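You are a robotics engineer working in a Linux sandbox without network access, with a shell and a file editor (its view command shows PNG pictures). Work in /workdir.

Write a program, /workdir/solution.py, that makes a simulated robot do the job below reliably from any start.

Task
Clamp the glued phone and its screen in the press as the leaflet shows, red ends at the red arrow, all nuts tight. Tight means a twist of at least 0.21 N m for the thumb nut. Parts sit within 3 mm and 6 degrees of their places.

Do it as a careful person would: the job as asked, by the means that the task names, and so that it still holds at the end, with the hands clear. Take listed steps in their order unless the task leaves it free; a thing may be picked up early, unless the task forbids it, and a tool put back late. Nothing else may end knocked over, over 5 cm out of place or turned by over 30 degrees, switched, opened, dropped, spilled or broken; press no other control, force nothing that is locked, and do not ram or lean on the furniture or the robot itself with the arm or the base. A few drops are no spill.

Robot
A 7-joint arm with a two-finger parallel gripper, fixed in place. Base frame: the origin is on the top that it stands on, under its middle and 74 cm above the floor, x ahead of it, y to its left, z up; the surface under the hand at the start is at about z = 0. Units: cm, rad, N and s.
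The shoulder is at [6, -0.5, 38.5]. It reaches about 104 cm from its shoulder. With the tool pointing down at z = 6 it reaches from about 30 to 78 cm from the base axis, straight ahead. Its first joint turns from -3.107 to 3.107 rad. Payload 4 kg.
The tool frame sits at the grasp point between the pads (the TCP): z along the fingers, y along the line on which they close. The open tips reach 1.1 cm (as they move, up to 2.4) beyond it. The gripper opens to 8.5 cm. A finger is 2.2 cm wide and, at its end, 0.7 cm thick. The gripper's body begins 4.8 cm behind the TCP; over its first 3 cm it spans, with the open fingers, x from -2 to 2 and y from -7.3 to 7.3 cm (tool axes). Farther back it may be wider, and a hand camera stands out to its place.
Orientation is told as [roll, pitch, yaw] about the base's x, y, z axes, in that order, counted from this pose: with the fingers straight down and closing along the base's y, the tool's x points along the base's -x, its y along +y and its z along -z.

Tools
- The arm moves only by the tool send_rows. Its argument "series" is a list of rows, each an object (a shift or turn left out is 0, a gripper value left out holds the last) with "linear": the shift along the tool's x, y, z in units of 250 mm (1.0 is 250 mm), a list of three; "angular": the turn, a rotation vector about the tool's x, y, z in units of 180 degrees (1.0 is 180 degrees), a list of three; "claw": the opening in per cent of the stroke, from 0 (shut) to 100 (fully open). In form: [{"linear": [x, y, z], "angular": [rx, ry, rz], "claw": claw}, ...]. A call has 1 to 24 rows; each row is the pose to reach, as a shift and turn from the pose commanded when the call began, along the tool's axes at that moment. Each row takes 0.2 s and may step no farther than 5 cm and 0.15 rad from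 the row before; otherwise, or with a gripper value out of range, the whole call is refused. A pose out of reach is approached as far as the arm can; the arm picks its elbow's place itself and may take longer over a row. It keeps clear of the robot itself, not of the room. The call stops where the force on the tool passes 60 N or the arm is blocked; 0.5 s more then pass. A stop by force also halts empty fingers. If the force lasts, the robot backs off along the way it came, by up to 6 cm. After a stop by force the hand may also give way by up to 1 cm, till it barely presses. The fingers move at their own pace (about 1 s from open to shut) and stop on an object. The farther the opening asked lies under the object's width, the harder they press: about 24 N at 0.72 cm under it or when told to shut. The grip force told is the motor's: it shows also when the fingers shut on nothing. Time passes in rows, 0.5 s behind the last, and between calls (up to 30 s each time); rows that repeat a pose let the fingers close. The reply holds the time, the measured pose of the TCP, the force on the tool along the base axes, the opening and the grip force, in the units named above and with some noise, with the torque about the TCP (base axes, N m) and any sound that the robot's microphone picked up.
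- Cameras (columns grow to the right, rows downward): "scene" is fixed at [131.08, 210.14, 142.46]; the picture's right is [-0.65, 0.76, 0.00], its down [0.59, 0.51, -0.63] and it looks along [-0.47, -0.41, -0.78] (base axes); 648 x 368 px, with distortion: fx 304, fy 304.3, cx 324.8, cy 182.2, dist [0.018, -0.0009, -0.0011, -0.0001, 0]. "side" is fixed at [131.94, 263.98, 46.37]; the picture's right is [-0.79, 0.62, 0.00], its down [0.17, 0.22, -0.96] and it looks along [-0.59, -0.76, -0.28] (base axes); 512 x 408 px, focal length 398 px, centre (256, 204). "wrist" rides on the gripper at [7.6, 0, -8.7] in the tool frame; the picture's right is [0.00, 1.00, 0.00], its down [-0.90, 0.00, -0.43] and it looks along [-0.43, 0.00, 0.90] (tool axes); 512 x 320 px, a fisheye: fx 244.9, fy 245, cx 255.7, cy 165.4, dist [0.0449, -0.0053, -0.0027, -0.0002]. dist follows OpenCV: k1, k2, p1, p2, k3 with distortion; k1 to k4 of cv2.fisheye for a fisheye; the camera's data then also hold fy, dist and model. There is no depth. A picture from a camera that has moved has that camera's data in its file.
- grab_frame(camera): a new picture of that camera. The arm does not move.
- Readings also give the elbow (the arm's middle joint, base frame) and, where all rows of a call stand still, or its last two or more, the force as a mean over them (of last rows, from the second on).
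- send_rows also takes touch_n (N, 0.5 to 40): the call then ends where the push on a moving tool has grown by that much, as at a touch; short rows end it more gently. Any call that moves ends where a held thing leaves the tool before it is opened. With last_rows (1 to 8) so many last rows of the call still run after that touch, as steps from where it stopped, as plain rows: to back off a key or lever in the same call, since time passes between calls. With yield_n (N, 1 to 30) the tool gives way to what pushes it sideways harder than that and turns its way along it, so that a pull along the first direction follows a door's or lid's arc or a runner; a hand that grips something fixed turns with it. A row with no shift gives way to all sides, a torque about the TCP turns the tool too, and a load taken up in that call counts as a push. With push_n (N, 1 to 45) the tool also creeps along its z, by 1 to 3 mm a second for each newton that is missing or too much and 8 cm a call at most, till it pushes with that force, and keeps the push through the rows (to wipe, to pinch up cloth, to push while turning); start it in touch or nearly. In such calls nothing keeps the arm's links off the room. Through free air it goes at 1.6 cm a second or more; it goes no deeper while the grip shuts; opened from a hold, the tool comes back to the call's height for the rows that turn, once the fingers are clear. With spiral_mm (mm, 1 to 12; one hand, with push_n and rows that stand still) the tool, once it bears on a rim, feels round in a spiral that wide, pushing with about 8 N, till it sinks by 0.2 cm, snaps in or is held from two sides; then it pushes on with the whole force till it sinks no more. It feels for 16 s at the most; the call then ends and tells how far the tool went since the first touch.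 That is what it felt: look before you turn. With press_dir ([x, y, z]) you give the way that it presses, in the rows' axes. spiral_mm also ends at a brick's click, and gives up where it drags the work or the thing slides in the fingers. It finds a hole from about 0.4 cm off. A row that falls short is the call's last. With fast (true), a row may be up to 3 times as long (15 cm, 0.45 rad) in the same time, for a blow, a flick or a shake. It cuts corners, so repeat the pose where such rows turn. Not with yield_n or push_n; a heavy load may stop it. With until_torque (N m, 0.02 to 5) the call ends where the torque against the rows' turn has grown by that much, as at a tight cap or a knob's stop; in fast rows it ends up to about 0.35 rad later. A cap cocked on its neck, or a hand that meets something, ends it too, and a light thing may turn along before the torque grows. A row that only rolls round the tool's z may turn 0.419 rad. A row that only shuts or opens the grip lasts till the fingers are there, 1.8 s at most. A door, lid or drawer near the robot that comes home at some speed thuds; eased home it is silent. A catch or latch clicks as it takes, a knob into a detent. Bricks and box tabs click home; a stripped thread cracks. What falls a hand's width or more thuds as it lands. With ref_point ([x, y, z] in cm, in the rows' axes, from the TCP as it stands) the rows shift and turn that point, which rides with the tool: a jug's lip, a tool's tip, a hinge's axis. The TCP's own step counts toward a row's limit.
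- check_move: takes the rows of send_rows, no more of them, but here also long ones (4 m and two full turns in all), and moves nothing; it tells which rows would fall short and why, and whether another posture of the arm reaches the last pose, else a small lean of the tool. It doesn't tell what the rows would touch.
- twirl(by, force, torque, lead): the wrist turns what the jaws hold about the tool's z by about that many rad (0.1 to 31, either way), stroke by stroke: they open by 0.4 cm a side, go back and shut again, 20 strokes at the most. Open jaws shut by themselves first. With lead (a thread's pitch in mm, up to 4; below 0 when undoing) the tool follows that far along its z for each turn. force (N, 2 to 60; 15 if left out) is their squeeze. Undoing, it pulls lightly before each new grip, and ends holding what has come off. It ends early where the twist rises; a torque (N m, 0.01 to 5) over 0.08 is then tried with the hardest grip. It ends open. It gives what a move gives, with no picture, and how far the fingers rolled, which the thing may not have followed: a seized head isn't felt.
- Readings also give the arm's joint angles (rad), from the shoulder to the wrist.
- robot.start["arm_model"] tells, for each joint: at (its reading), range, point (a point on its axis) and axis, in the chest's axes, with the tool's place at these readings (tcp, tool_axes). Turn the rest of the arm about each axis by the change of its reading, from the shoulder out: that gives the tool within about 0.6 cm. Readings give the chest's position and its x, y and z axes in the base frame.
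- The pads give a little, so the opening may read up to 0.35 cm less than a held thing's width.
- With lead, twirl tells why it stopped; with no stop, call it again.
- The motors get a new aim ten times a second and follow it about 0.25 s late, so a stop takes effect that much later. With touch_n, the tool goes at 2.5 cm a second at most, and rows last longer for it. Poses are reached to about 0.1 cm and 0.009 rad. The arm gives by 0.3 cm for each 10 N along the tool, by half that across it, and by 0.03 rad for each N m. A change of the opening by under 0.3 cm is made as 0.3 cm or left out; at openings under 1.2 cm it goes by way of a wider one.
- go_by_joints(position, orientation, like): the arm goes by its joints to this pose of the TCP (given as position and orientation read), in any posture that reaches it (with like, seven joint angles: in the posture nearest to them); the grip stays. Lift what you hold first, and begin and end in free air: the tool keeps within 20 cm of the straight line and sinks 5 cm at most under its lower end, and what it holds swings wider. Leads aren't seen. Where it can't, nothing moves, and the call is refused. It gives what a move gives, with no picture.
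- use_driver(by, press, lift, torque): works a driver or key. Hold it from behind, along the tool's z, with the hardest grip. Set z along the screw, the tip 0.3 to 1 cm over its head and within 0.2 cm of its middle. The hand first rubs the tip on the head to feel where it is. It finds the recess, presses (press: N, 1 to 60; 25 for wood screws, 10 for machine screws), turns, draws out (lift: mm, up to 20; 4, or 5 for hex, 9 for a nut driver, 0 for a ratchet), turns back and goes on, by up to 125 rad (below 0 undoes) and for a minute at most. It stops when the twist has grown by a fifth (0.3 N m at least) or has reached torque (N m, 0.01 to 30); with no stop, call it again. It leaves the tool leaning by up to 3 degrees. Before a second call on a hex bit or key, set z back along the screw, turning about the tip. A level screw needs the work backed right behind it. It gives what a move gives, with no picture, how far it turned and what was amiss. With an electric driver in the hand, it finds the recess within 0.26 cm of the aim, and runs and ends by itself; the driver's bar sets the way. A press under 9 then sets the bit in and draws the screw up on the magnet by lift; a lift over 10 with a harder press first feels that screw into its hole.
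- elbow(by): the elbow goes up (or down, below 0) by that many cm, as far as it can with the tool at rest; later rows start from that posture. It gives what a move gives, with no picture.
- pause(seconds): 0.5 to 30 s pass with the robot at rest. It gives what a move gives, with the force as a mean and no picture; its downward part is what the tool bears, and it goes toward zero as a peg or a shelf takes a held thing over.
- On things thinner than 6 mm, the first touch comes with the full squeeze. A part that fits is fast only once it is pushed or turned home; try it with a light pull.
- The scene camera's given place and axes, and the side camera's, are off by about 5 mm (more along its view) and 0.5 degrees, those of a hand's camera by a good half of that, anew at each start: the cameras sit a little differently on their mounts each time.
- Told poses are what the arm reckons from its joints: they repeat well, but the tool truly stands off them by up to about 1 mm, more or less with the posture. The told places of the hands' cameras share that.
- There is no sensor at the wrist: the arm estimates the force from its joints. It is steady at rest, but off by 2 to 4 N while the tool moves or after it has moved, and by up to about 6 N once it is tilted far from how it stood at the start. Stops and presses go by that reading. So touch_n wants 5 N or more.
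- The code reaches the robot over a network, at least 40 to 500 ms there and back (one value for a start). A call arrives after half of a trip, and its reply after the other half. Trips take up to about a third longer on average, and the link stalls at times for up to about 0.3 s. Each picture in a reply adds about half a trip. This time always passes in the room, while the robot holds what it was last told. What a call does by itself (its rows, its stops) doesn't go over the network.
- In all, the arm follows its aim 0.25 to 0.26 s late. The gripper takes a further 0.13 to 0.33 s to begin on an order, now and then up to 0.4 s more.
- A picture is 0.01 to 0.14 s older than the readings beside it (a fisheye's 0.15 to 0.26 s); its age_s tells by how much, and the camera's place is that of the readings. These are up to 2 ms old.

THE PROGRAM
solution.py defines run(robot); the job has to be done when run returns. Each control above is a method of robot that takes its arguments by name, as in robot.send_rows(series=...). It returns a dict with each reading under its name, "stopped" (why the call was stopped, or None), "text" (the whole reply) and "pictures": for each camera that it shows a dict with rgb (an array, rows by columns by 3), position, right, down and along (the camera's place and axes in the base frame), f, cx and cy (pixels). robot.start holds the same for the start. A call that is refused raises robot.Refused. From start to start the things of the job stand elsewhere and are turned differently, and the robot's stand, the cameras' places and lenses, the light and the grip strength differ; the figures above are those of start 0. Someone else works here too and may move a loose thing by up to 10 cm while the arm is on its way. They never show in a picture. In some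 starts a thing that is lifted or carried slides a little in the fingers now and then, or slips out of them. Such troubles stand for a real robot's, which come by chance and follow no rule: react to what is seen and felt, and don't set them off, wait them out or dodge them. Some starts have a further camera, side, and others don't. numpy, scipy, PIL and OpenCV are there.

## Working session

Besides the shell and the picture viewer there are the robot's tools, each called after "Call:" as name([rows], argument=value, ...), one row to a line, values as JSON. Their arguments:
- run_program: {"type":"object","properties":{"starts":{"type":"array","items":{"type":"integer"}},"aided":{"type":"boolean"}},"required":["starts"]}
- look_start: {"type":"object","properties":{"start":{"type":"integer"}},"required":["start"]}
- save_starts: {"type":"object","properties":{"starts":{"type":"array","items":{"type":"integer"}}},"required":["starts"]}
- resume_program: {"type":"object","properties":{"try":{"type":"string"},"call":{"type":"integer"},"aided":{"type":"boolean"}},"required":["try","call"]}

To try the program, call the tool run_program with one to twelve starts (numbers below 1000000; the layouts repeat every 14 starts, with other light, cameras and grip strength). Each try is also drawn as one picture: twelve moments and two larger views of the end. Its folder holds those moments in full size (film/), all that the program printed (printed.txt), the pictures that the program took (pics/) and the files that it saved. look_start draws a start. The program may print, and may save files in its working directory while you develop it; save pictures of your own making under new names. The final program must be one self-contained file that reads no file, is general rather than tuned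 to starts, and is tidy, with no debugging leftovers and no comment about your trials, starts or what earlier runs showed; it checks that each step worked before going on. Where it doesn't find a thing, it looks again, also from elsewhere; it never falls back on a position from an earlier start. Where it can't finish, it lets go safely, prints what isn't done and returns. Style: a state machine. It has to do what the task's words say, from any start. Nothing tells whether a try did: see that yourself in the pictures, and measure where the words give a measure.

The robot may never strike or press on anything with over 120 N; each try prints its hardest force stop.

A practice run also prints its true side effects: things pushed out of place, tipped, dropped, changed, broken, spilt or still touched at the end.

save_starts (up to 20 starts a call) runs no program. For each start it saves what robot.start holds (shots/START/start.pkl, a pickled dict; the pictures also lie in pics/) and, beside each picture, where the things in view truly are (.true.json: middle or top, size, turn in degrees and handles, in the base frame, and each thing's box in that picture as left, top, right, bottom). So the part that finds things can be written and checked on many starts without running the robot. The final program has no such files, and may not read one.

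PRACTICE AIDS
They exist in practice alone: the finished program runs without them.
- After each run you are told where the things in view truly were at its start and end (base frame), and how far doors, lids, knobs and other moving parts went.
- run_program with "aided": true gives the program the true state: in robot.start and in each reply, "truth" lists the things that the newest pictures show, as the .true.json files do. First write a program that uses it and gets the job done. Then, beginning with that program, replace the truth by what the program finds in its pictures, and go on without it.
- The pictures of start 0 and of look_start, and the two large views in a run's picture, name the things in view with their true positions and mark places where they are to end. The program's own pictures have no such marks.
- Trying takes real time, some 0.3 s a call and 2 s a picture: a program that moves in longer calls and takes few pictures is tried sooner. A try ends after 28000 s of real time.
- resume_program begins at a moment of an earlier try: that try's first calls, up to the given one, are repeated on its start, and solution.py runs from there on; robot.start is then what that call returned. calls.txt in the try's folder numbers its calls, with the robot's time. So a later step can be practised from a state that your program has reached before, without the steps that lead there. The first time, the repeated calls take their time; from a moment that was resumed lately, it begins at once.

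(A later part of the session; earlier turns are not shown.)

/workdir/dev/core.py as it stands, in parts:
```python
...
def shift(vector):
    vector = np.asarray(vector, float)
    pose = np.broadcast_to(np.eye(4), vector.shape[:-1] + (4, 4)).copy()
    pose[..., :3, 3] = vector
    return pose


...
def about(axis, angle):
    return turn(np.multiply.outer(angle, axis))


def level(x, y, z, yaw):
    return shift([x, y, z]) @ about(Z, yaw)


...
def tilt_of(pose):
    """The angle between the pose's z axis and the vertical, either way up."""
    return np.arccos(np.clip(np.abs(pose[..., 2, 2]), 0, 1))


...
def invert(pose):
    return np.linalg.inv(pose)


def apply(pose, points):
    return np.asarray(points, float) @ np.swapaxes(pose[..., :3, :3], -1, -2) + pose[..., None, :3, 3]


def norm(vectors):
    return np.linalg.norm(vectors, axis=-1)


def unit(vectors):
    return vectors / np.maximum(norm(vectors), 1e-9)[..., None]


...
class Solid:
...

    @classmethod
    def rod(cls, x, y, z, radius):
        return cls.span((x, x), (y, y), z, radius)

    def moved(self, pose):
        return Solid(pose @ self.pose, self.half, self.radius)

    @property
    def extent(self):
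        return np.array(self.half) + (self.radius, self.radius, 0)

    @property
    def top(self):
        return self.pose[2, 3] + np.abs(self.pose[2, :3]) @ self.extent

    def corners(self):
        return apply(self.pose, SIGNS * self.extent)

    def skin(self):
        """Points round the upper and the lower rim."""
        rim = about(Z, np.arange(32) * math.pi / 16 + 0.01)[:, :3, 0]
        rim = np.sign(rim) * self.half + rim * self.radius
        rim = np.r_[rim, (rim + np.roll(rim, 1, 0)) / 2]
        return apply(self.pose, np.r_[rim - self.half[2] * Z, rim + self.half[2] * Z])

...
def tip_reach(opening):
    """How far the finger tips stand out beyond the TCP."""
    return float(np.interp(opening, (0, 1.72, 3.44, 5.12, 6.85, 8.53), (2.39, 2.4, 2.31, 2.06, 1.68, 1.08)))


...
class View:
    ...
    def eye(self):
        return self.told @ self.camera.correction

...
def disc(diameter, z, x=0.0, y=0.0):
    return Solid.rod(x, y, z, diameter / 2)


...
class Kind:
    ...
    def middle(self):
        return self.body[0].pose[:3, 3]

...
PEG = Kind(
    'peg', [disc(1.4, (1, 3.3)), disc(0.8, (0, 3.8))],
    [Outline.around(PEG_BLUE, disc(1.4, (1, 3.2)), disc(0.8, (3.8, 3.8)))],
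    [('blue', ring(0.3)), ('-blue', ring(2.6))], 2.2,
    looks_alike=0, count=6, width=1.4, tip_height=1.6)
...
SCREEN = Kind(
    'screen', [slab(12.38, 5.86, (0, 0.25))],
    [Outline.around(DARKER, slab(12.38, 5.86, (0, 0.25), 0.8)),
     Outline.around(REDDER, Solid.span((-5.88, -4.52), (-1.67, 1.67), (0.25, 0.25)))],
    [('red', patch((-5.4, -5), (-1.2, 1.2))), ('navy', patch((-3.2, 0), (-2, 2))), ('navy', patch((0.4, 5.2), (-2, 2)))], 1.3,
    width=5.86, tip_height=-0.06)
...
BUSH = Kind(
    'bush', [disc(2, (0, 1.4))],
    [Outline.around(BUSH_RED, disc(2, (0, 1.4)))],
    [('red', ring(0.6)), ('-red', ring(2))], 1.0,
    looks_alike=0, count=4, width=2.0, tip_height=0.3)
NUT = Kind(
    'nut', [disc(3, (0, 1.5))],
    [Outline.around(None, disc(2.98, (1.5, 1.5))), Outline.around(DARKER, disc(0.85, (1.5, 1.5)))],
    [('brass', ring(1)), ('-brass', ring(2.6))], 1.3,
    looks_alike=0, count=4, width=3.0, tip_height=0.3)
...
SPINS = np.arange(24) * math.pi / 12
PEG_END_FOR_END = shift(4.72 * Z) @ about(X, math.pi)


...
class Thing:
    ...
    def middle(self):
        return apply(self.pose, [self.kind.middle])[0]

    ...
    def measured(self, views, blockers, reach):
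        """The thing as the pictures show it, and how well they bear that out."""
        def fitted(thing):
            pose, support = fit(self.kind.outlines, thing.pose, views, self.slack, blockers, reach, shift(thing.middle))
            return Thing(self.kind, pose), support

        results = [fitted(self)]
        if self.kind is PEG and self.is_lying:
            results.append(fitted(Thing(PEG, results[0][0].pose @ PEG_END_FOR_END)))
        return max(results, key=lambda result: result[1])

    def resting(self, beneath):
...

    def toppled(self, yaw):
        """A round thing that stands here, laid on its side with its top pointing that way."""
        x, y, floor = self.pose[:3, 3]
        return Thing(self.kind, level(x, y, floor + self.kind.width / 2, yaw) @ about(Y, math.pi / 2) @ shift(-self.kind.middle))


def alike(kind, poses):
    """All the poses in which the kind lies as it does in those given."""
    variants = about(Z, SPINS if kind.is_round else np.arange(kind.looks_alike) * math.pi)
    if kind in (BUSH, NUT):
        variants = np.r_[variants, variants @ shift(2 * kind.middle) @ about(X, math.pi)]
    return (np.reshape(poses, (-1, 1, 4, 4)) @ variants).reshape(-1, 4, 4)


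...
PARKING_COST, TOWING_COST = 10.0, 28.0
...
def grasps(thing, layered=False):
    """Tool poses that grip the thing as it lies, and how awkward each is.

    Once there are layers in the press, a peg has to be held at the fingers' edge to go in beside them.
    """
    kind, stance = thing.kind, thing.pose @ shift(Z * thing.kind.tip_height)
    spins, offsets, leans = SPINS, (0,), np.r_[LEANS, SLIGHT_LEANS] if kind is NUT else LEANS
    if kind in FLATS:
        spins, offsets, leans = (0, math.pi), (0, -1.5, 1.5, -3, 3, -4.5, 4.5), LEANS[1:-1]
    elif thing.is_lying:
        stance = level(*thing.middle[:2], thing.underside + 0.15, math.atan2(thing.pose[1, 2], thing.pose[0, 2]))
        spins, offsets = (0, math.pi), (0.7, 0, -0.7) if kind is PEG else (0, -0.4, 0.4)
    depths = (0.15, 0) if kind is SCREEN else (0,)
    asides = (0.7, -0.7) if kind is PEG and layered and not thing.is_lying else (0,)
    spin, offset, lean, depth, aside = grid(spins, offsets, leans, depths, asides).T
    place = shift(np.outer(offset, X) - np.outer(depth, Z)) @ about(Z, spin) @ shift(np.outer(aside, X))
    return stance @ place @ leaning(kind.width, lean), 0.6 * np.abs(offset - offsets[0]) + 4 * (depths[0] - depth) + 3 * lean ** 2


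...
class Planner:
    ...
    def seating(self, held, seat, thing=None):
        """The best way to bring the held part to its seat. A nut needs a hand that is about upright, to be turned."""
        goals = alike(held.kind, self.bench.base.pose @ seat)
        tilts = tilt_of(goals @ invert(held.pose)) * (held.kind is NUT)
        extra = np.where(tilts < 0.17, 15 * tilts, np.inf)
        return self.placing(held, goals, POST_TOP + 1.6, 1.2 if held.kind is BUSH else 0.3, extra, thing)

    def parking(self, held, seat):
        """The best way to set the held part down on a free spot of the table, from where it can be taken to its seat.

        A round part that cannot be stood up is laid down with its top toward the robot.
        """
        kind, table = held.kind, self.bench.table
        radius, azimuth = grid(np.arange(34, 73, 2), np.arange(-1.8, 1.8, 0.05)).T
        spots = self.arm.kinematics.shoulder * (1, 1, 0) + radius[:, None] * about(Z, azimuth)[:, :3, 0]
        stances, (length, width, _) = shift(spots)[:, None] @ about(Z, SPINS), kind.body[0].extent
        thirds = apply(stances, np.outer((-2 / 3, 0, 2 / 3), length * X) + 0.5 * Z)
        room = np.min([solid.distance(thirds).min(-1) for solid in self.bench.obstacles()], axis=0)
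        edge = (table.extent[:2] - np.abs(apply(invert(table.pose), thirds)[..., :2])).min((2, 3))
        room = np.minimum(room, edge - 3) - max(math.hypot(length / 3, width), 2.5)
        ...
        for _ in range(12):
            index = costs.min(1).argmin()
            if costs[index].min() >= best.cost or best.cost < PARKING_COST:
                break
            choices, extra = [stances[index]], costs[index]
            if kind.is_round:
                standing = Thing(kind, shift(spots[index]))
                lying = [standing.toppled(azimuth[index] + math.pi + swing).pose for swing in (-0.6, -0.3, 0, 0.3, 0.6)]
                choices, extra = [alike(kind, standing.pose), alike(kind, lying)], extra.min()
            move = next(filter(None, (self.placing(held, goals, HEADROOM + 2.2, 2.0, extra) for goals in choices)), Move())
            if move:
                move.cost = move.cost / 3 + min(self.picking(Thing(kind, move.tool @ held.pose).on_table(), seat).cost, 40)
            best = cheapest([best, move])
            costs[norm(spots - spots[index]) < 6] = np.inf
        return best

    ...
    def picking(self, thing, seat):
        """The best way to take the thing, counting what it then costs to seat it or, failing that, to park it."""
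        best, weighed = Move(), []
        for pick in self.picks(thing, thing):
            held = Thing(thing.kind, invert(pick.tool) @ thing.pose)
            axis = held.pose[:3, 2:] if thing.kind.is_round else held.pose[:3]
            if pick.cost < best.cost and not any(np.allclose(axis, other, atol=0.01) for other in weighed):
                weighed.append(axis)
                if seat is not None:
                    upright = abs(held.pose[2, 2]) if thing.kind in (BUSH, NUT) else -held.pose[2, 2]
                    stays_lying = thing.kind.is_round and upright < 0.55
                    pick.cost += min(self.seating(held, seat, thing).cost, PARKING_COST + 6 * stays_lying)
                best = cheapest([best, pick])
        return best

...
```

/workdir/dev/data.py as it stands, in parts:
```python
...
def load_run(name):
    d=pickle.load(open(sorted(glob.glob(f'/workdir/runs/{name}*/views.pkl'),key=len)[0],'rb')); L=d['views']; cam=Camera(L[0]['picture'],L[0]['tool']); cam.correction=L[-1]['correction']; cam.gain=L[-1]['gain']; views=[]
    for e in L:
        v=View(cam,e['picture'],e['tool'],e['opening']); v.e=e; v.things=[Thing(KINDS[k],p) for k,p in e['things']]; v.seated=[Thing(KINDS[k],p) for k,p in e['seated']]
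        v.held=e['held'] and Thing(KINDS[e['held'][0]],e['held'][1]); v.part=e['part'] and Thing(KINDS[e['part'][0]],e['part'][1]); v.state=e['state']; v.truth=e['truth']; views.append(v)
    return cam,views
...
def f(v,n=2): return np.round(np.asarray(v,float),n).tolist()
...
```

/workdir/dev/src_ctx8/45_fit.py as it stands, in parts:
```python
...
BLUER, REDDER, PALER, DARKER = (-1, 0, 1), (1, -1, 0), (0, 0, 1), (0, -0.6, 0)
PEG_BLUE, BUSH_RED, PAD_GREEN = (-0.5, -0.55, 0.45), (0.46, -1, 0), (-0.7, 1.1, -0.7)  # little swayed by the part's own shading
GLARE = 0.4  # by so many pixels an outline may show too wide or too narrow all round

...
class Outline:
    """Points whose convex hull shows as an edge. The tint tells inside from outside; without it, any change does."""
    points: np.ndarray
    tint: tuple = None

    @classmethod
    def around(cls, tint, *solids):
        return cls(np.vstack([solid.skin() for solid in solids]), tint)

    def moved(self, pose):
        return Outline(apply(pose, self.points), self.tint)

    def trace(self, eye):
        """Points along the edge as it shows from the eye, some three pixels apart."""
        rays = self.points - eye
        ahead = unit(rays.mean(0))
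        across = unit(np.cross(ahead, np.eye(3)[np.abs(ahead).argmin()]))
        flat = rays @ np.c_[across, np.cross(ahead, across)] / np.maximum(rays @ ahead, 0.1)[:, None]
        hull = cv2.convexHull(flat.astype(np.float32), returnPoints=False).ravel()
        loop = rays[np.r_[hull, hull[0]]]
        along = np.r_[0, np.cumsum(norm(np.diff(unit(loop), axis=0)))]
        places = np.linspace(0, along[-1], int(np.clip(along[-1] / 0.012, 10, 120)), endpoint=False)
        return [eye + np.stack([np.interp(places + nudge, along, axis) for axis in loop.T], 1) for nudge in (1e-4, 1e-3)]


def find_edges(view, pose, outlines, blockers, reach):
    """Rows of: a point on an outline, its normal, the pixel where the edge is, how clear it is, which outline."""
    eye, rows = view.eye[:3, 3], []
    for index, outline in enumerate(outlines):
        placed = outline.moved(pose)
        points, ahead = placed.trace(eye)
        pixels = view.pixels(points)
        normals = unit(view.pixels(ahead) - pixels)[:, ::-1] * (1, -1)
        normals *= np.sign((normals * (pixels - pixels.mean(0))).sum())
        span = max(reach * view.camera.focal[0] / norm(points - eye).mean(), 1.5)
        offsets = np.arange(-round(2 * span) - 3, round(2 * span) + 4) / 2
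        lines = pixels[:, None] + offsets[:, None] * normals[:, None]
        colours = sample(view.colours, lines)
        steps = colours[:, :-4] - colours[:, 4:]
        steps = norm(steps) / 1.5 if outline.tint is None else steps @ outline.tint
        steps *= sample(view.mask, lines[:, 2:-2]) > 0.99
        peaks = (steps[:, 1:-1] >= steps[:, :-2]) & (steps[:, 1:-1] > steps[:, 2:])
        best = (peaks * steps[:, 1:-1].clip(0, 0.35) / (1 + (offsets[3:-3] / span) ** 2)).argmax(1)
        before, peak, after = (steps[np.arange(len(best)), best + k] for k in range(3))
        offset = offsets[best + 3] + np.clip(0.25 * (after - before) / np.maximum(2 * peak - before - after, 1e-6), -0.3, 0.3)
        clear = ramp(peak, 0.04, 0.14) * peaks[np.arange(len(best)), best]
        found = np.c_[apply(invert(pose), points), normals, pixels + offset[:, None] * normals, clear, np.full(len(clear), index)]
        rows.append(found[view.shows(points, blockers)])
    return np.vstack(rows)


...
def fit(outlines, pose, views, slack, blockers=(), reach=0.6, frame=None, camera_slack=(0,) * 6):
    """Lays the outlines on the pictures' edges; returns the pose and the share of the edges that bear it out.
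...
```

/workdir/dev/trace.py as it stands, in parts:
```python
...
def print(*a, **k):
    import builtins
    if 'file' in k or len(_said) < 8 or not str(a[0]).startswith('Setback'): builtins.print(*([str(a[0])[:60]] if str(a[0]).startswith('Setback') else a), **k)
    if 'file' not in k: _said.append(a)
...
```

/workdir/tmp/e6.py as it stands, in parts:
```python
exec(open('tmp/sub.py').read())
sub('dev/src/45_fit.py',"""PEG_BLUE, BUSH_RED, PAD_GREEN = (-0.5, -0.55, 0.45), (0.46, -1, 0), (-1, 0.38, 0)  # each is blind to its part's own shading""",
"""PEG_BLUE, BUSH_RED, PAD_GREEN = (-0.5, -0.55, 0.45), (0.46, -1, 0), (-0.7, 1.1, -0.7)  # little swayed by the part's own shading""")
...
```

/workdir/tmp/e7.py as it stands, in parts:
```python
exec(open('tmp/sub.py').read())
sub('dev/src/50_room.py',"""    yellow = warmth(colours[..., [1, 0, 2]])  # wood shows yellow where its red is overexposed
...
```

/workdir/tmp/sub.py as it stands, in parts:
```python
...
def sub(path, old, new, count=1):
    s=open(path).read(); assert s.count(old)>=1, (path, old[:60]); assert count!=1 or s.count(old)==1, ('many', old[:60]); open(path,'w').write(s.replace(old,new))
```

View /workdir/tmp/a.png

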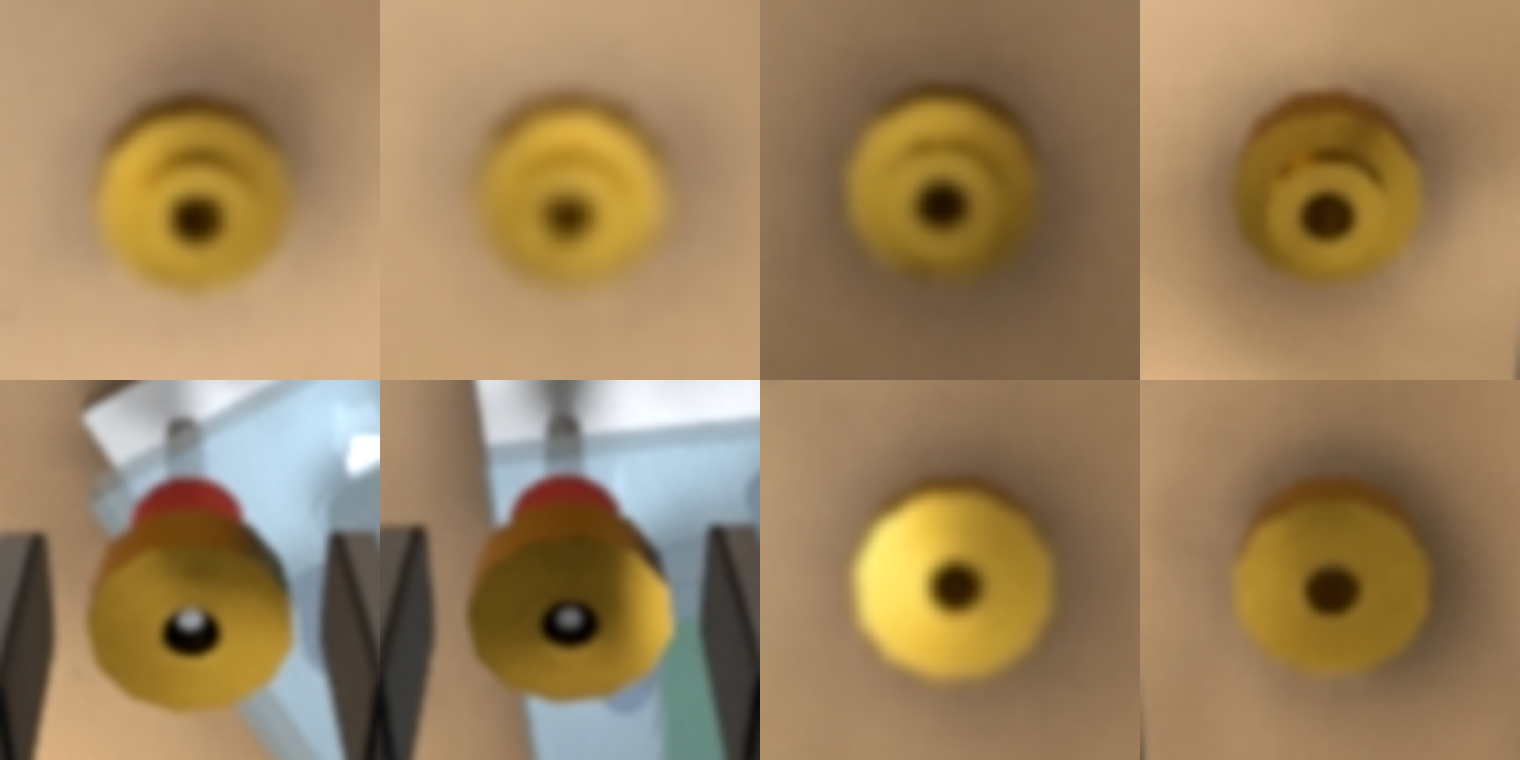

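```bash
cd /workdir; cp -r dev/src dev/src_ctx9a; cat tmp/sub.py; cat > tmp/e1.py <<'EOF'
exec(open('tmp/sub.py').read())
F='dev/src/45_fit.py'
sub(F,'''    tint: tuple = None

    @classmethod
    def around(cls, tint, *solids):
        return cls(np.vstack([solid.skin() for solid in solids]), tint)

    def moved(self, pose):
        return Outline(apply(pose, self.points), self.tint)
''','''    tint: tuple = None
    sides: tuple = (-1, 1)  # from where it shows: 1 is from the thing's top, -1 from its underside

    @classmethod
    def around(cls, tint, *solids, sides=(-1, 1)):
        return cls(np.vstack([solid.skin() for solid in solids]), tint, sides)

    def moved(self, pose):
        return Outline(apply(pose, self.points), self.tint, self.sides)
''')
sub(F,'''    eye, rows = view.eye[:3, 3], []
    for index, outline in enumerate(outlines):
        placed = outline.moved(pose)
''','''    eye, rows = view.eye[:3, 3], [np.zeros((0, 9))]
    for index, outline in enumerate(outlines):
        if not outline.sides[0] <= unit(eye - pose[:3, 3]) @ pose[:3, 2] <= outline.sides[1]:
            continue
        placed = outline.moved(pose)
''')
sub(F,'''PEG_BLUE, BUSH_RED, PAD_GREEN = (-0.5, -0.55, 0.45), (0.46, -1, 0), (-0.7, 1.1, -0.7)  # little swayed by the part's own shading
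''','''# The following tints are little swayed by the part's own shading.
PEG_BLUE, BUSH_RED, PAD_GREEN, NUT_BRASS = (-0.5, -0.55, 0.45), (0.46, -1, 0), (-0.7, 1.1, -0.7), (0.5, 0.3, -1)
''')
sub(T,'''    [Outline.around(None, disc(2.98, (1.5, 1.5))), Outline.around(DARKER, disc(0.85, (1.5, 1.5)))],
''','''    [Outline.around(tint, disc(diameter, (height, height)), sides=sides)
     for rim, hole, sides in ((1.5, 1.5, (0.35, 1)), (0.5, 0, (-1, -0.35)))
     for tint, diameter, height in ((None, 2.98, rim), (DARKER, 0.85, hole))]
    + [Outline.around(NUT_BRASS, disc(2.98, (0.5, 1.5)), disc(1.8, (0, 0)), sides=(-0.6, 0.6))],
''')
sub(T,'''PEG_END_FOR_END = shift(4.72 * Z) @ about(X, math.pi)
''','')
sub(T,'''    @property
    def underside(self):''','''    @property
    def is_upside_down(self):
        return self.pose[2, 2] < -0.7

    @property
    def underside(self):''')
sub(T,'''        if self.kind is PEG and self.is_lying:
            results.append(fitted(Thing(PEG, results[0][0].pose @ PEG_END_FOR_END)))
        return max(results, key=lambda result: result[1])
''','''        if self.kind is NUT or (self.kind is PEG and self.is_lying):
            results.append(fitted(results[0][0].upended()))
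        return max(results, key=lambda result: result[1] - 0.1 * result[0].is_upside_down)
''')
sub(T,'''    def toppled(self, yaw):''','''    def upended(self):
        """A round thing, end for end, with what shows of it in about the same place."""
        return Thing(self.kind, self.pose @ shift(Z * (4.72 if self.kind is PEG else 2 * self.kind.middle[2])) @ about(X, math.pi))

    def toppled(self, yaw):''')
sub(T,'''    if kind in (BUSH, NUT):
        variants = np.r_[variants, variants @ shift(2 * kind.middle) @ about(X, math.pi)]
''','''    if kind is BUSH:
        variants = np.r_[variants, Thing(kind, variants).upended().pose]
''')
sub(P,'''    depths = (0.15, 0) if kind is SCREEN else (0,)
''','''    elif thing.is_upside_down:
        stance = level(*thing.middle[:2], thing.underside + 0.15, 0)
    depths = (0.15, 0) if kind is SCREEN else (0,)
''')
sub(P,'''        A round part that cannot be stood up is laid down with its top toward the robot.
''','''        A round part that cannot be stood up is laid down with its top toward the robot, or else left upside down.
''')
sub(P,'''                choices, extra = [alike(kind, standing.pose), alike(kind, lying)], extra.min()
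''','''                choices, extra = [alike(kind, poses) for poses in (standing.pose, lying, standing.upended().pose)], extra.min()
''')
sub(P,'''                    upright = abs(held.pose[2, 2]) if thing.kind in (BUSH, NUT) else -held.pose[2, 2]
                    stays_lying = thing.kind.is_round and upright < 0.55
                    pick.cost += min(self.seating(held, seat, thing).cost, PARKING_COST + 6 * stays_lying)
''','''                    upright = abs(held.pose[2, 2]) if thing.kind is BUSH else -held.pose[2, 2]
                    regrasps = thing.kind.is_round * ((upright < 0.55) + (upright < -0.55))  # on the way to standing
                    pick.cost += min(self.seating(held, seat, thing).cost, PARKING_COST + 6 * regrasps)
''')
EOF
python3 tmp/e1.py; python3 dev/build.py dev/trace.py; cat > tmp/q9.py <<'EOF'
from data import *
import sys
for run in sys.argv[1:]:
    cam,V=load_run(run); out=[]
    for i,v in enumerate(V):
        if v.state=='take' and v.part and v.part.kind is NUT:
            t=Thing(NUT,level(*v.part.pose[:3,3],0)); r=[]
            for u in (t,t.upended()):
                p,s=fit(NUT.outlines,u.pose,[v],t.slack,(),0.9,shift(t.middle)); r.append(s)
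            m,s=t.measured([v],(),0.9)
            out.append(f'{i}:{r[0]:.2f}/{r[1]:.2f}'+'F'*int(m.is_upside_down))
    print(run,' '.join(out))
EOF
./py tmp/q9.py $(ls runs | grep -E '^02[34]_' | head -24)
```

```text
A='dev/src/30_arm.py'; P='dev/src/70_plan.py'; B='dev/src/60_bench.py'; T='dev/src/55_things.py'; J='dev/src/80_job.py'; R='dev/src/20_robot.py'; TR='dev/trace.py'
def sub(path, old, new, count=1):
    s=open(path).read(); assert s.count(old)>=1, (path, old[:60]); assert count!=1 or s.count(old)==1, ('many', old[:60]); open(path,'w').write(s.replace(old,new))
023_start42 156:1.00/0.82 157:1.00/0.81 165:0.62/0.64 166:0.82/0.62 175:0.64/0.63 176:0.66/0.45 184:1.00/0.84 185:0.94/0.73
023_start43 149:0.82/0.66 150:0.93/0.73 158:0.98/0.82 159:0.91/0.73 167:0.98/0.82 168:0.81/0.62 176:0.97/0.83 177:0.95/0.78
023_start44 147:0.80/0.63 148:0.98/0.79 156:0.98/0.79 157:0.99/0.79 165:1.00/0.86 166:1.00/0.82 174:1.00/0.84 175:1.00/0.82
023_start46 150:0.98/0.81 151:0.86/0.67 159:0.88/0.74 160:0.93/0.73 169:0.68/0.59 170:0.71/0.52 178:0.74/0.62 179:0.73/0.35 184:0.91/0.78 185:0.70/0.36 190:0.94/0.77 191:0.69/0.32 196:0.96/0.82 197:0.75/0.35 202:0.95/0.81 203:0.75/0.36
023_start47 145:0.92/0.73 146:0.95/0.76 156:1.00/0.84 157:0.99/0.79 165:1.00/0.84 166:1.00/0.79 176:0.96/0.78 177:0.98/0.78
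023_start48 139:0.89/0.75 140:0.59/0.31 150:0.95/0.77 151:0.96/0.77 160:0.70/0.65 161:0.78/0.56 169:0.98/0.84 170:0.68/0.35
023_start49 130:0.87/0.59 131:0.79/0.57 141:0.94/0.77 142:0.96/0.75 151:0.92/0.62 152:0.88/0.67 160:0.95/0.76 161:0.91/0.71
023_start50 
023_start51 153:0.69/0.63 154:0.75/0.57 164:0.99/0.85 165:0.99/0.80 173:1.00/0.81 174:1.00/0.82 182:1.00/0.81 183:1.00/0.82
023_start52 161:1.00/0.81 162:0.96/0.77 172:0.91/0.70 173:0.96/0.76 181:0.86/0.65 182:0.96/0.74 192:0.93/0.64 193:0.86/0.66
023_start53 146:1.00/0.84 147:0.95/0.77 155:1.00/0.84 156:0.96/0.77 164:0.98/0.79 165:0.93/0.73 173:1.00/0.81 174:1.00/0.82
023_start54 132:1.00/0.84 133:0.97/0.77 141:0.74/0.65 142:0.83/0.64 150:0.71/0.67 151:0.83/0.63 159:0.97/0.81 160:0.88/0.70
024_start56 134:0.98/0.82 135:0.94/0.76 143:0.70/0.55 144:0.90/0.69 153:0.65/0.59 154:0.73/0.55 162:1.00/0.84 163:1.00/0.82
024_start57 160:0.85/0.69 161:0.89/0.71 169:0.99/0.82 170:0.93/0.73 178:1.00/0.86 179:0.74/0.56 183:0.76/0.90F 184:0.39/0.45 188:0.77/0.93F 189:0.36/0.43 193:0.80/0.93F 194:0.36/0.40 198:0.77/0.95F 199:0.41/0.45 203:0.78/0.90F 204:0.40/0.46 208:0.80/0.93F 209:0.40/0.43 213:0.80/0.94F 214:0.44/0.47 218:0.81/0.95F 219:0.40/0.41 223:0.79/0.94F 224:0.43/0.44 228:0.79/0.95F 229:0.44/0.44 233:0.80/0.94F 234:0.43/0.47 238:0.82/0.96F 239:0.40/0.44 243:0.77/0.94F 244:0.40/0.44 248:0.77/0.90F 249:0.46/0.48 253:0.77/0.93F 254:0.44/0.43
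024_start58 183:0.60/0.48 184:0.83/0.64 192:0.91/0.73 193:0.89/0.70 201:1.00/0.84 202:1.00/0.82 210:1.00/0.84 211:1.00/0.82
024_start59 159:0.77/0.76 160:0.78/0.58 169:0.75/0.73 170:0.76/0.54 178:1.00/0.81 179:0.98/0.80 189:0.80/0.74 190:0.82/0.61
024_start60 138:1.00/0.83 139:0.99/0.80 146:1.00/0.83 147:0.98/0.80 156:1.00/0.83 157:0.99/0.79 165:1.00/0.83 166:0.77/0.38
024_start61 144:0.91/0.77 145:0.94/0.76 155:1.00/0.84 156:1.00/0.82 164:1.00/0.86 165:1.00/0.82 175:0.92/0.75 176:0.98/0.80
024_start62 135:0.81/0.65 136:0.68/0.28 145:0.92/0.76 146:0.97/0.77 150:0.73/0.62 151:0.76/0.55 160:0.80/0.83 161:0.75/0.56 169:0.70/0.59 170:0.66/0.47 173:1.00/0.86 174:0.97/0.79
024_start63 131:1.00/0.84 132:0.98/0.78 141:0.93/0.78 142:0.95/0.75 152:0.84/0.55 153:0.72/0.34 161:0.88/0.74 162:0.83/0.62 165:1.00/0.86 166:1.00/0.80
024_start64 148:0.74/0.66 149:0.65/0.50 159:0.78/0.68 160:0.72/0.36 168:0.97/0.79 169:0.96/0.77 179:1.00/0.84 180:1.00/0.81
024_start65 134:0.72/0.62 135:0.71/0.53 145:0.84/0.70 146:0.70/0.30 154:1.00/0.83 155:1.00/0.81 163:1.00/0.81 164:1.00/0.81
024_start66 144:1.00/0.84 145:0.97/0.79 155:0.74/0.71 156:0.78/0.62 164:0.73/0.74 165:0.81/0.60 173:0.82/0.68 174:0.74/0.52
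024_start67 143:1.00/0.86 144:0.98/0.79 152:1.00/0.81 153:0.95/0.75 161:0.97/0.78 162:0.92/0.72 170:1.00/0.83 171:1.00/0.81
```

```bash
cd /workdir; cat > tmp/q10.py <<'EOF'
from data import *
import sys
def holes(): return [Outline.around(DARKER,disc(0.85,(1.5,1.5)),sides=(.35,1)),Outline.around(DARKER,disc(0.85,(0,0)),sides=(-1,-.35))]
models={'cur':NUT.outlines}
for name,tint in (('a',(0.5,0.3,-1)),('b',(0.35,0.6,-1.2)),('c',(0.75,0.45,-1.5)),('d',(1,0,-1.6))):
    models[name]=holes()+[Outline.around(tint,disc(2.98,(0.5,1.5)),disc(1.8,(0,0)))]
res={k:[] for k in models}
for run in sys.argv[1:]:
    cam,V=load_run(run)
    for i,v in enumerate(V):
        if v.state=='take' and v.part and v.part.kind is NUT:
            fl=run=='024_start57' and i>=183
            if fl and i>200: continue
            t=Thing(NUT,level(*(v.part.pose[:3,3] if not fl else (37.42,1,0)),0))
            tr=[x for x in v.truth or [] if x['name']=='thumb nut' and norm(np.array(x['centre'])-t.middle)<1.5]
            for k,o in models.items():
                r=[fit(o,u.pose,[v],t.slack,(),0.9,shift(t.middle)) for u in (t,t.upended())]
                if fl: r=r[::-1]
                e=norm(r[0][0][:2,3]-tr[0]['centre'][:2]) if tr else np.nan
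                res[k].append((fl,r[0][1],r[1][1],e))
for k,r in res.items():
    r=np.array(r); u=r[r[:,0]==0]; fl=r[r[:,0]==1]
    print(k,'upright: support pct',f(np.percentile(u[:,1],(0,5,25,50))),'margin',f(np.percentile(u[:,1]-u[:,2],(0,5,25,50))),'err',f(np.nanpercentile(u[:,3],(50,90,100))))
    print('   flipped',f(fl[:,1]),f(fl[:,2]),f(fl[:,3]))
EOF
./py tmp/q10.py $(ls runs | grep -E '^02[34]_' | head -24)
```

```text
cur upright: support pct [0.59, 0.68, 0.8, 0.94] margin [-0.03, 0.07, 0.16, 0.18] err [0.07, 0.15, 0.23]
   flipped [0.91, 0.71, 0.93, 0.74, 0.93, 0.73, 0.95, 0.7] [0.77, 0.34, 0.77, 0.38, 0.82, 0.43, 0.79, 0.43] [0.06, 0.09, 0.06, 0.09, 0.06, 0.1, 0.05, 0.07]
a upright: support pct [0.39, 0.63, 0.81, 0.87] margin [-0.08, 0.01, 0.13, 0.16] err [0.07, 0.15, 0.24]
   flipped [0.75, 0.8, 0.75, 0.77, 0.75, 0.81, 0.77, 0.77] [0.67, 0.34, 0.67, 0.42, 0.64, 0.37, 0.67, 0.4] [0.04, 0.09, 0.05, 0.1, 0.04, 0.11, 0.03, 0.08]
b upright: support pct [0.42, 0.66, 0.82, 0.88] margin [-0.08, 0.01, 0.13, 0.16] err [0.07, 0.15, 0.24]
   flipped [0.77, 0.87, 0.75, 0.84, 0.7, 0.88, 0.75, 0.85] [0.69, 0.57, 0.67, 0.38, 0.64, 0.43, 0.67, 0.39] [0.04, 0.09, 0.05, 0.1, 0.04, 0.11, 0.04, 0.08]
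c upright: support pct [0.45, 0.67, 0.87, 0.93] margin [-0.08, 0.01, 0.13, 0.16] err [0.08, 0.16, 0.25]
   flipped [0.75, 0.93, 0.75, 0.93, 0.75, 0.93, 0.77, 0.96] [0.67, 0.46, 0.67, 0.42, 0.64, 0.42, 0.67, 0.42] [0.04, 0.1, 0.05, 0.11, 0.04, 0.12, 0.03, 0.09]
d upright: support pct [0.4, 0.63, 0.92, 0.98] margin [-0.04, 0.12, 0.16, 0.17] err [0.07, 0.15, 0.24]
   flipped [1.0, 1.0, 1.0, 1.0, 1.0, 1.0, 1.0, 1.0] [0.71, 0.81, 0.82, 0.49, 0.64, 0.78, 0.62, 0.46] [0.06, 0.1, 0.07, 0.11, 0.07, 0.12, 0.05, 0.09]
```

```bash
cd /workdir; python3 - <<'EOF'
s=open('tmp/q10.py').read()
a=s.index("for name,tint"); b=s.index("res={")
s=s[:a]+'''rim=Outline.around(None,disc(2.98,(1.5,1.5)),sides=(.35,1))
def sil(t,sides=(-1,1),d=2.98): return Outline.around(t,disc(d,(0.5,1.5)),disc(1.8,(0,0)),sides=sides)
models={'d':holes()+[sil((1,0,-1.6))],'d2':holes()+[sil((1.3,0,-2.1))],'d3':holes()+[sil((1,0.3,-2))],'rim+d':[rim]+holes()+[sil((1,0,-1.6))],'rim|d':[rim]+holes()+[sil((1,0,-1.6),(-1,.6))]}
'''+s[b:]
s=s.replace("res[k].append((fl,r[0][1],r[1][1],e))","res[k].append((fl,r[0][1],r[1][1],e))\n                if not fl and r[0][1]<.6: print(k,run,i,round(r[0][1],2))")
open('tmp/q10.py','w').write(s)
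EOF
./py tmp/q10.py $(ls runs | grep -E '^02[34]_' | head -24)
```

```text
d 023_start44 165 0.56
d2 023_start44 165 0.51
d3 023_start44 165 0.53
d 023_start44 174 0.4
d2 023_start44 174 0.51
d3 023_start44 174 0.48
rim|d 023_start48 140 0.59
d 023_start51 173 0.49
d2 023_start51 173 0.49
d3 023_start51 173 0.49
d 024_start56 162 0.55
d2 024_start56 162 0.56
d3 024_start56 162 0.56
rim|d 024_start58 183 0.6
d 024_start58 210 0.56
d2 024_start58 210 0.56
d3 024_start58 210 0.53
d 024_start63 165 0.43
d2 024_start63 165 0.46
d3 024_start63 165 0.47
d 024_start64 179 0.43
d2 024_start64 179 0.43
d3 024_start64 179 0.43
d 024_start64 180 0.55
d2 024_start64 180 0.55
d3 024_start64 180 0.6
d 024_start65 154 0.49
d2 024_start65 154 0.49
d3 024_start65 154 0.49
d upright: support pct [0.4, 0.63, 0.92, 0.98] margin [-0.04, 0.12, 0.16, 0.17] err [0.07, 0.15, 0.24]
   flipped [1.0, 1.0, 1.0, 1.0, 1.0, 1.0, 1.0, 1.0] [0.71, 0.81, 0.82, 0.49, 0.64, 0.78, 0.62, 0.46] [0.06, 0.1, 0.07, 0.11, 0.07, 0.12, 0.05, 0.09]
d2 upright: support pct [0.43, 0.62, 0.93, 0.98] margin [-0.04, 0.12, 0.16, 0.17] err [0.07, 0.16, 0.24]
   flipped [0.98, 1.0, 1.0, 1.0, 1.0, 1.0, 1.0, 1.0] [0.64, 0.8, 0.89, 0.63, 0.84, 0.8, 0.64, 0.44] [0.05, 0.1, 0.07, 0.11, 0.07, 0.11, 0.05, 0.09]
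d3 upright: support pct [0.43, 0.64, 0.93, 0.98] margin [-0.09, 0.12, 0.16, 0.17] err [0.07, 0.16, 0.25]
   flipped [1.0, 1.0, 1.0, 1.0, 1.0, 1.0, 1.0, 1.0] [0.71, 0.83, 0.64, 0.47, 0.64, 0.78, 0.64, 0.44] [0.06, 0.1, 0.07, 0.11, 0.07, 0.12, 0.06, 0.09]
rim+d upright: support pct [0.64, 0.75, 0.84, 0.91] margin [-0.06, 0.01, 0.07, 0.14] err [0.07, 0.15, 0.24]
   flipped [1.0, 1.0, 1.0, 1.0, 1.0, 1.0, 1.0, 1.0] [0.85, 0.7, 0.8, 0.68, 0.87, 0.72, 0.86, 0.52] [0.06, 0.1, 0.07, 0.11, 0.07, 0.12, 0.05, 0.09]
rim|d upright: support pct [0.59, 0.68, 0.8, 0.94] margin [-0.25, -0.12, -0.01, 0.12] err [0.07, 0.15, 0.23]
   flipped [1.0, 1.0, 1.0, 1.0, 1.0, 1.0, 1.0, 1.0] [0.77, 0.34, 0.77, 0.38, 0.82, 0.43, 0.79, 0.43] [0.06, 0.1, 0.07, 0.11, 0.07, 0.12, 0.05, 0.09]
```

```bash
cd /workdir; python3 - <<'EOF'
s=open('tmp/q10.py').read()
a=s.index("models={'d'"); b=s.index("res={")
s=s[:a]+'''rim2=Outline.around(None,disc(2.98,(.5,.5)),sides=(-1,-.35))
models={'sym':[rim,rim2]+holes()+[sil((1,0,-1.6))]}
'''+s[b:]
open('tmp/q10.py','w').write(s)
EOF
./py tmp/q10.py $(ls runs | grep -E '^02[34]_' | head -24)
```

```text
sym upright: support pct [0.64, 0.75, 0.84, 0.91] margin [0.04, 0.07, 0.09, 0.1] err [0.07, 0.15, 0.24]
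   flipped [0.93, 0.85, 0.96, 0.86, 0.96, 0.85, 0.97, 0.83] [0.85, 0.7, 0.8, 0.68, 0.87, 0.72, 0.86, 0.52] [0.06, 0.09, 0.07, 0.1, 0.07, 0.11, 0.05, 0.08]
```

```bash
cd /workdir; cat > tmp/e2.py <<'EOF'
exec(open('tmp/sub.py').read())
F='dev/src/45_fit.py'
sub(F,'(0.5, 0.3, -1)','(1, 0, -1.6)')
sub(T,'disc(1.8, (0, 0)), sides=(-0.6, 0.6))],','disc(1.8, (0, 0)))],')
sub(T,'result[1] - 0.1 * result[0].is_upside_down','result[1] - 0.03 * result[0].is_upside_down')
EOF
python3 tmp/e2.py; python3 dev/build.py dev/trace.py; cat > tmp/q11.py <<'EOF'
from data import *
import sys
full=NUT.outlines; res={'old':[],'new':[]}
for run in sys.argv[1:]:
    cam,V=load_run(run)
    for i,v in enumerate(V):
        if v.held and v.held.kind is NUT:
            ps=[]
            for k,o in (('old',full[:2]),('new',full)):
                pads=v.tool@shift(Z*(tip_reach(v.opening)-0.5))
                p,s=fit(o,v.tool@v.held.pose,[v],(0.4,0.02,0.4,0.01,0.1,0.01),reach=.7,frame=pads); ps.append(p)
                res[k].append((s,norm((p-ps[0])[:3,3]),norm((p-v.tool@v.held.pose)[:3,3]),np.degrees(tilt_of(invert(v.tool@v.held.pose)@p))))
for k,r in res.items():
    r=np.array(r); print(k,len(r),'support',f(np.percentile(r[:,0],(0,5,25,50))),'diff',f(np.percentile(r[:,1],(50,90,100))),'moved',f(np.percentile(r[:,2],(50,90,100))),'tilt',f(np.percentile(r[:,3],(50,90,100))))
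EOF
./py tmp/q11.py $(ls runs | grep -E '^02[34]_' | head -24)
```

```text
old 380 support [0.33, 0.59, 0.76, 0.85] diff [0.0, 0.0, 0.0] moved [0.05, 0.1, 0.47] tilt [0.36, 0.96, 10.18]
new 380 support [0.52, 0.68, 0.83, 0.88] diff [0.08, 0.15, 0.66] moved [0.11, 0.2, 0.34] tilt [0.35, 0.95, 2.59]
```

```bash
cd /workdir; tmp/ctx 024_start58 "fingers missed the screen" 12 1 1 | cut -c1-170; echo ....; tmp/ctx 024_start58 "fingers missed the screen" 7 1 3 | cut -c1-170; echo; for r in $(ls runs | grep -E '^02[34]_'); do echo -n "$r "; awk '/^TAKE .* screen/{f=1} f&&/touch_n.: 8/{l=$0} f&&/claw.: 57/{print l; print $0; f=0}' runs/$r/log.txt | sed -E 's/.*t [0-9]+ //' | tr '\n' '|' | cut -c1-330; echo; done
```

```text
  fit screen v82x1 s=0.98 d=[0.2,0.13,0.16] r=[0.1,-0.9,0] z=0.16 err [-0.03,0.05,0.21] yaw -0.2 tilt 1.0/0
  fit screen v82x1 s=0.98 d=[-0.03,-0.01,0.01] r=[0,0,0] z=0.01 err [-0.06,0.04,0.06] yaw -0.2 tilt 0.0/0
  fit screen v82x1 s=0.98 d=[0.03,0.01,0.15] r=[0.1,-1,0] z=0.16 err [-0.03,0.04,0.21] yaw -0.2 tilt 1.0/0
  fit screen v82x1 s=0.98 d=[-0.03,-0.01,0.01] r=[0,0,0] z=0.01 err [-0.06,0.04,0.06] yaw -0.2 tilt 0.0/0
  #365  {t10} [58.89,49.23,6.29] F [-2,0,0] g 0.1 op 7.81 
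  fit screen v83x1 s=0.95 d=[0.03,0.01,0.07] r=[0,-0.4,0.1] z=0.07 err [-0.03,0.04,0.12] yaw -0.1 tilt 0.4/0
  fit screen v83x1 s=0.95 d=[-0.02,0,0.01] r=[0,0,0] z=0.01 err [-0.05,0.04,0.06] yaw -0.1 tilt 0.0/0
  fit screen v83x2 s=0.97 d=[0.01,0,0.07] r=[0.1,-0.5,-0.1] z=0.08 err [-0.04,0.04,0.13] yaw -0.1 tilt 0.5/0
  fit screen v83x2 s=0.97 d=[-0.01,0,0.01] r=[0,0,0] z=0.01 err [-0.05,0.04,0.06] yaw -0.1 tilt 0.0/0
  #368  {t10} [58.84,49.23,3.45] F [-2,1,2] g 0.1 op 7.81 
  #369  {t8} [58.79,49.22,1.93] F [-1,0,1] g 0.1 op 7.81 
  #370  {'claw': 57} [58.94,49.31,2.26] F [0,1,4] g 0.8 op 4.96 
AFTER_SETBACK #370 screen the fingers missed the screen
RECOVER #370 screen
....
  fit screen v109x1 s=0.75 d=[0.02,-0.01,-0.01] r=[0.4,0.1,0] z=4.33 err [-0.16,-0.08,0.28] yaw 0.1 tilt 7.8/9
  fit screen v109x1 s=0.30 d=[0.03,0.17,0] r=[0,0,0.5] z=3.12 err [-0.1,0.1,-0.93] yaw 0.6 tilt 0.0/9
  fit screen v109x2 s=0.71 d=[-0.01,0,0.03] r=[-0.1,0.3,0] z=4.36 err [-0.16,-0.08,0.31] yaw 0.1 tilt 7.6/9
  fit screen v109x2 s=0.35 d=[0.05,0.17,0] r=[0,0,0.4] z=3.12 err [-0.1,0.09,-0.93] yaw 0.5 tilt 0.0/9
  #486  {t10} [56.86,20.81,7.6] F [-1,0,2] g 0.0 op 7.81 
  #487  {t8} [57.04,20.81,6.11] F [-2,0,2] g 0.0 op 7.81 
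  #488  {'claw': 57} [57.05,21.04,6.55] F [-3,2,6] g 1.7 op 4.99 
AFTER_SETBACK #488 screen the fingers missed the screen
RECOVER #488 screen

023_start42 [76.15, 49.07, 3.19] F [1.0, -1.0, 3.0] g 0.0 op 7.72 |[76.15, 49.04, 3.27] F [-0.0, 1.0, 1.0] g 25.1 op 5.88 |

023_start43 [67.37, 59.35, 3.11] F [1.0, -0.0, -0.0] g 0.2 op 7.79 |[67.36, 59.35, 3.12] F [1.0, -1.0, -0.0] g 40.7 op 5.87 |[69.28, 34.6, 1.89] F [0.0, -1.0, 0.0] g 0.0 op 7.79 |[69.47, 34.78, 2.32] F [1.0, 0.0, 4.0] g 1.4 op 4.92 |[69.81, 34.52, 1.78] F [1.0, 0.0, -2.0] g 0.1 op 7.79 |[69.88, 34.46, 1.96] F [1.0, -0.0, 0.0] g 35.8 op 5.87

023_start44 [86.18, 38.02, 3.28] F [1.0, 0.0, 0.0] g 0.0 op 7.8 |[86.25, 38.13, 3.51] F [-0.0, 1.0, 3.0] g 28.3 op 5.92 |

023_start46 [-10.8, 23.57, 3.18] F [-1.0, 1.0, 1.0] g 0.0 op 7.8 |[-10.81, 23.56, 3.18] F [-1.0, 1.0, 1.0] g 18.8 op 5.92 |

023_start47 [58.75, 36.3, 2.86] F [-2.0, -1.0, 0.0] g 0.0 op 7.84 |[58.76, 36.32, 2.97] F [-2.0, -1.0, 3.0] g 32.1 op 5.89 |

023_start48 [9.65, 27.12, 3.2] F [-0.0, -1.0, 0.0] g 0.1 op 7.8 |[9.64, 27.15, 3.23] F [0.0, -0.0, 2.0] g 32.1 op 5.89 |[1.52, 33.58, 1.79] F [-3.0, -1.0, -1.0] g 0.1 op 7.8 |[1.52, 33.63, 1.97] F [-1.0, -0.0, 2.0] g 32.4 op 5.89 |

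023_start49 [-12.01, 35.7, 2.54] F [0.0, -1.0, -1.0] g 0.1 op 7.8 |[-12.01, 35.71, 2.58] F [0.0, -1.0, -0.0] g 36.8 op 5.89 |

023_start50 [-16.86, 33.27, 2.9] F [-1.0, -1.0, 2.0] g 0.0 op 7.8 |[-16.77, 33.36, 2.94] F [-1.0, -1.0, 3.0] g 34.3 op 5.88 |[-2.96, 49.27, 1.81] F [-0.0, -2.0, 1.0] g 0.1 op 7.8 |[-2.99, 49.27, 1.96] F [0.0, -1.0, 4.0] g 34.9 op 5.88 |

023_start51 [75.79, 52.2, 3.24] F [-0.0, -1.0, -1.0] g 0.1 op 7.79 |[75.8, 52.19, 3.27] F [-1.0, -1.0, -0.0] g 37.3 op 5.88 |

023_start52 [-9.05, 31.95, 2.85] F [-0.0, 0.0, 2.0] g 0.1 op 7.8 |[-9.05, 31.95, 2.9] F [-0.0, 0.0, 2.0] g 37.5 op 5.88 |

023_start53 [84.94, 39.85, 3.18] F [-0.0, -1.0, 0.0] g 0.1 op 7.81 |[84.99, 39.84, 3.19] F [0.0, -1.0, 0.0] g 37.7 op 5.88 |

023_start54 [20.27, 19.69, 3.05] F [-2.0, 1.0, -2.0] g 0.0 op 7.81 |[20.27, 19.71, 3.16] F [-0.0, 0.0, 2.0] g 34.8 op 5.88 |

024_start56 [76.04, 48.96, 3.14] F [-0.0, -1.0, 0.0] g 0.0 op 7.72 |[76.04, 48.96, 3.27] F [-0.0, -1.0, 1.0] g 30.6 op 5.89 |

024_start57 [66.09, 58.6, 3.11] F [2.0, -0.0, 0.0] g 0.1 op 7.8 |[66.14, 58.6, 3.13] F [0.0, 1.0, 1.0] g 37.4 op 5.88 |

024_start58 [91.72, 32.39, 2.03] F [-2.0, 0.0, 0.0] g 0.0 op 7.76 |[91.7, 32.39, 1.98] F [-2.0, 0.0, 0.0] g 20.4 op 5.89 |[58.79, 49.22, 1.93] F [-1.0, 0.0, 1.0] g 0.1 op 7.81 |[58.94, 49.31, 2.26] F [-0.0, 1.0, 4.0] g 0.8 op 4.96 |[58.43, 50.59, 1.88] F [-0.0, 0.0, 1.0] g 0.0 op 7.76 |[58.56, 50.7, 2.24] F [-1.0, 1.0, 5.0] g 0.9 op 4.88 |[

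024_start59 [-0.23, 30.67, 2.92] F [1.0, 1.0, 1.0] g 0.1 op 7.8 |[-0.15, 30.62, 2.9] F [-0.0, 1.0, 0.0] g 32.0 op 5.88 |

024_start60 [-9.43, 23.56, 3.17] F [1.0, 0.0, 3.0] g 0.0 op 7.73 |[-9.44, 23.57, 3.2] F [0.0, 0.0, 4.0] g 29.7 op 5.88 |[-2.63, 47.13, 1.88] F [1.0, 1.0, 3.0] g 0.1 op 7.81 |[-2.65, 47.15, 1.95] F [2.0, -0.0, 3.0] g 27.2 op 5.88 |

024_start61 [58.78, 36.05, 2.92] F [0.0, -1.0, 1.0] g 0.0 op 7.72 |[58.77, 36.06, 2.94] F [-0.0, -1.0, 2.0] g 20.8 op 5.88 |

024_start62 [9.63, 27.13, 3.17] F [-0.0, 2.0, 2.0] g 0.1 op 7.73 |[9.62, 27.16, 3.21] F [-0.0, 2.0, 3.0] g 25.0 op 5.89 |[1.56, 33.75, 1.87] F [1.0, 1.0, 1.0] g 0.1 op 7.8 |[1.55, 33.73, 1.94] F [1.0, 1.0, 3.0] g 23.0 op 5.91 |

024_start63 [-11.97, 35.66, 2.55] F [-2.0, 0.0, -1.0] g 0.0 op 7.79 |[-11.98, 35.65, 2.56] F [-2.0, 0.0, -0.0] g 34.9 op 5.89 |

024_start64 [-16.8, 33.32, 2.95] F [-0.0, 1.0, 0.0] g 0.0 op 7.8 |[-16.81, 33.32, 2.96] F [-1.0, 0.0, 0.0] g 32.1 op 5.93 |[-2.96, 49.15, 1.81] F [-0.0, -1.0, 0.0] g 0.0 op 7.8 |[-2.92, 49.22, 1.92] F [0.0, -2.0, 2.0] g 33.4 op 5.88 |

024_start65 [75.66, 52.24, 3.22] F [2.0, -2.0, 1.0] g 0.1 op 7.81 |[75.74, 52.21, 3.2] F [2.0, -2.0, 3.0] g 29.6 op 5.87 |

024_start66 [-9.15, 31.93, 2.96] F [-1.0, 0.0, 1.0] g 0.1 op 7.81 |[-9.16, 31.93, 2.99] F [-1.0, 0.0, 1.0] g 35.9 op 5.88 |

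024_start67 [85.01, 39.75, 3.19] F [0.0, -1.0, 2.0] g 0.0 op 7.71 |[85.0, 39.75, 3.16] F [-0.0, -2.0, 1.0] g 33.6 op 5.89 |
```

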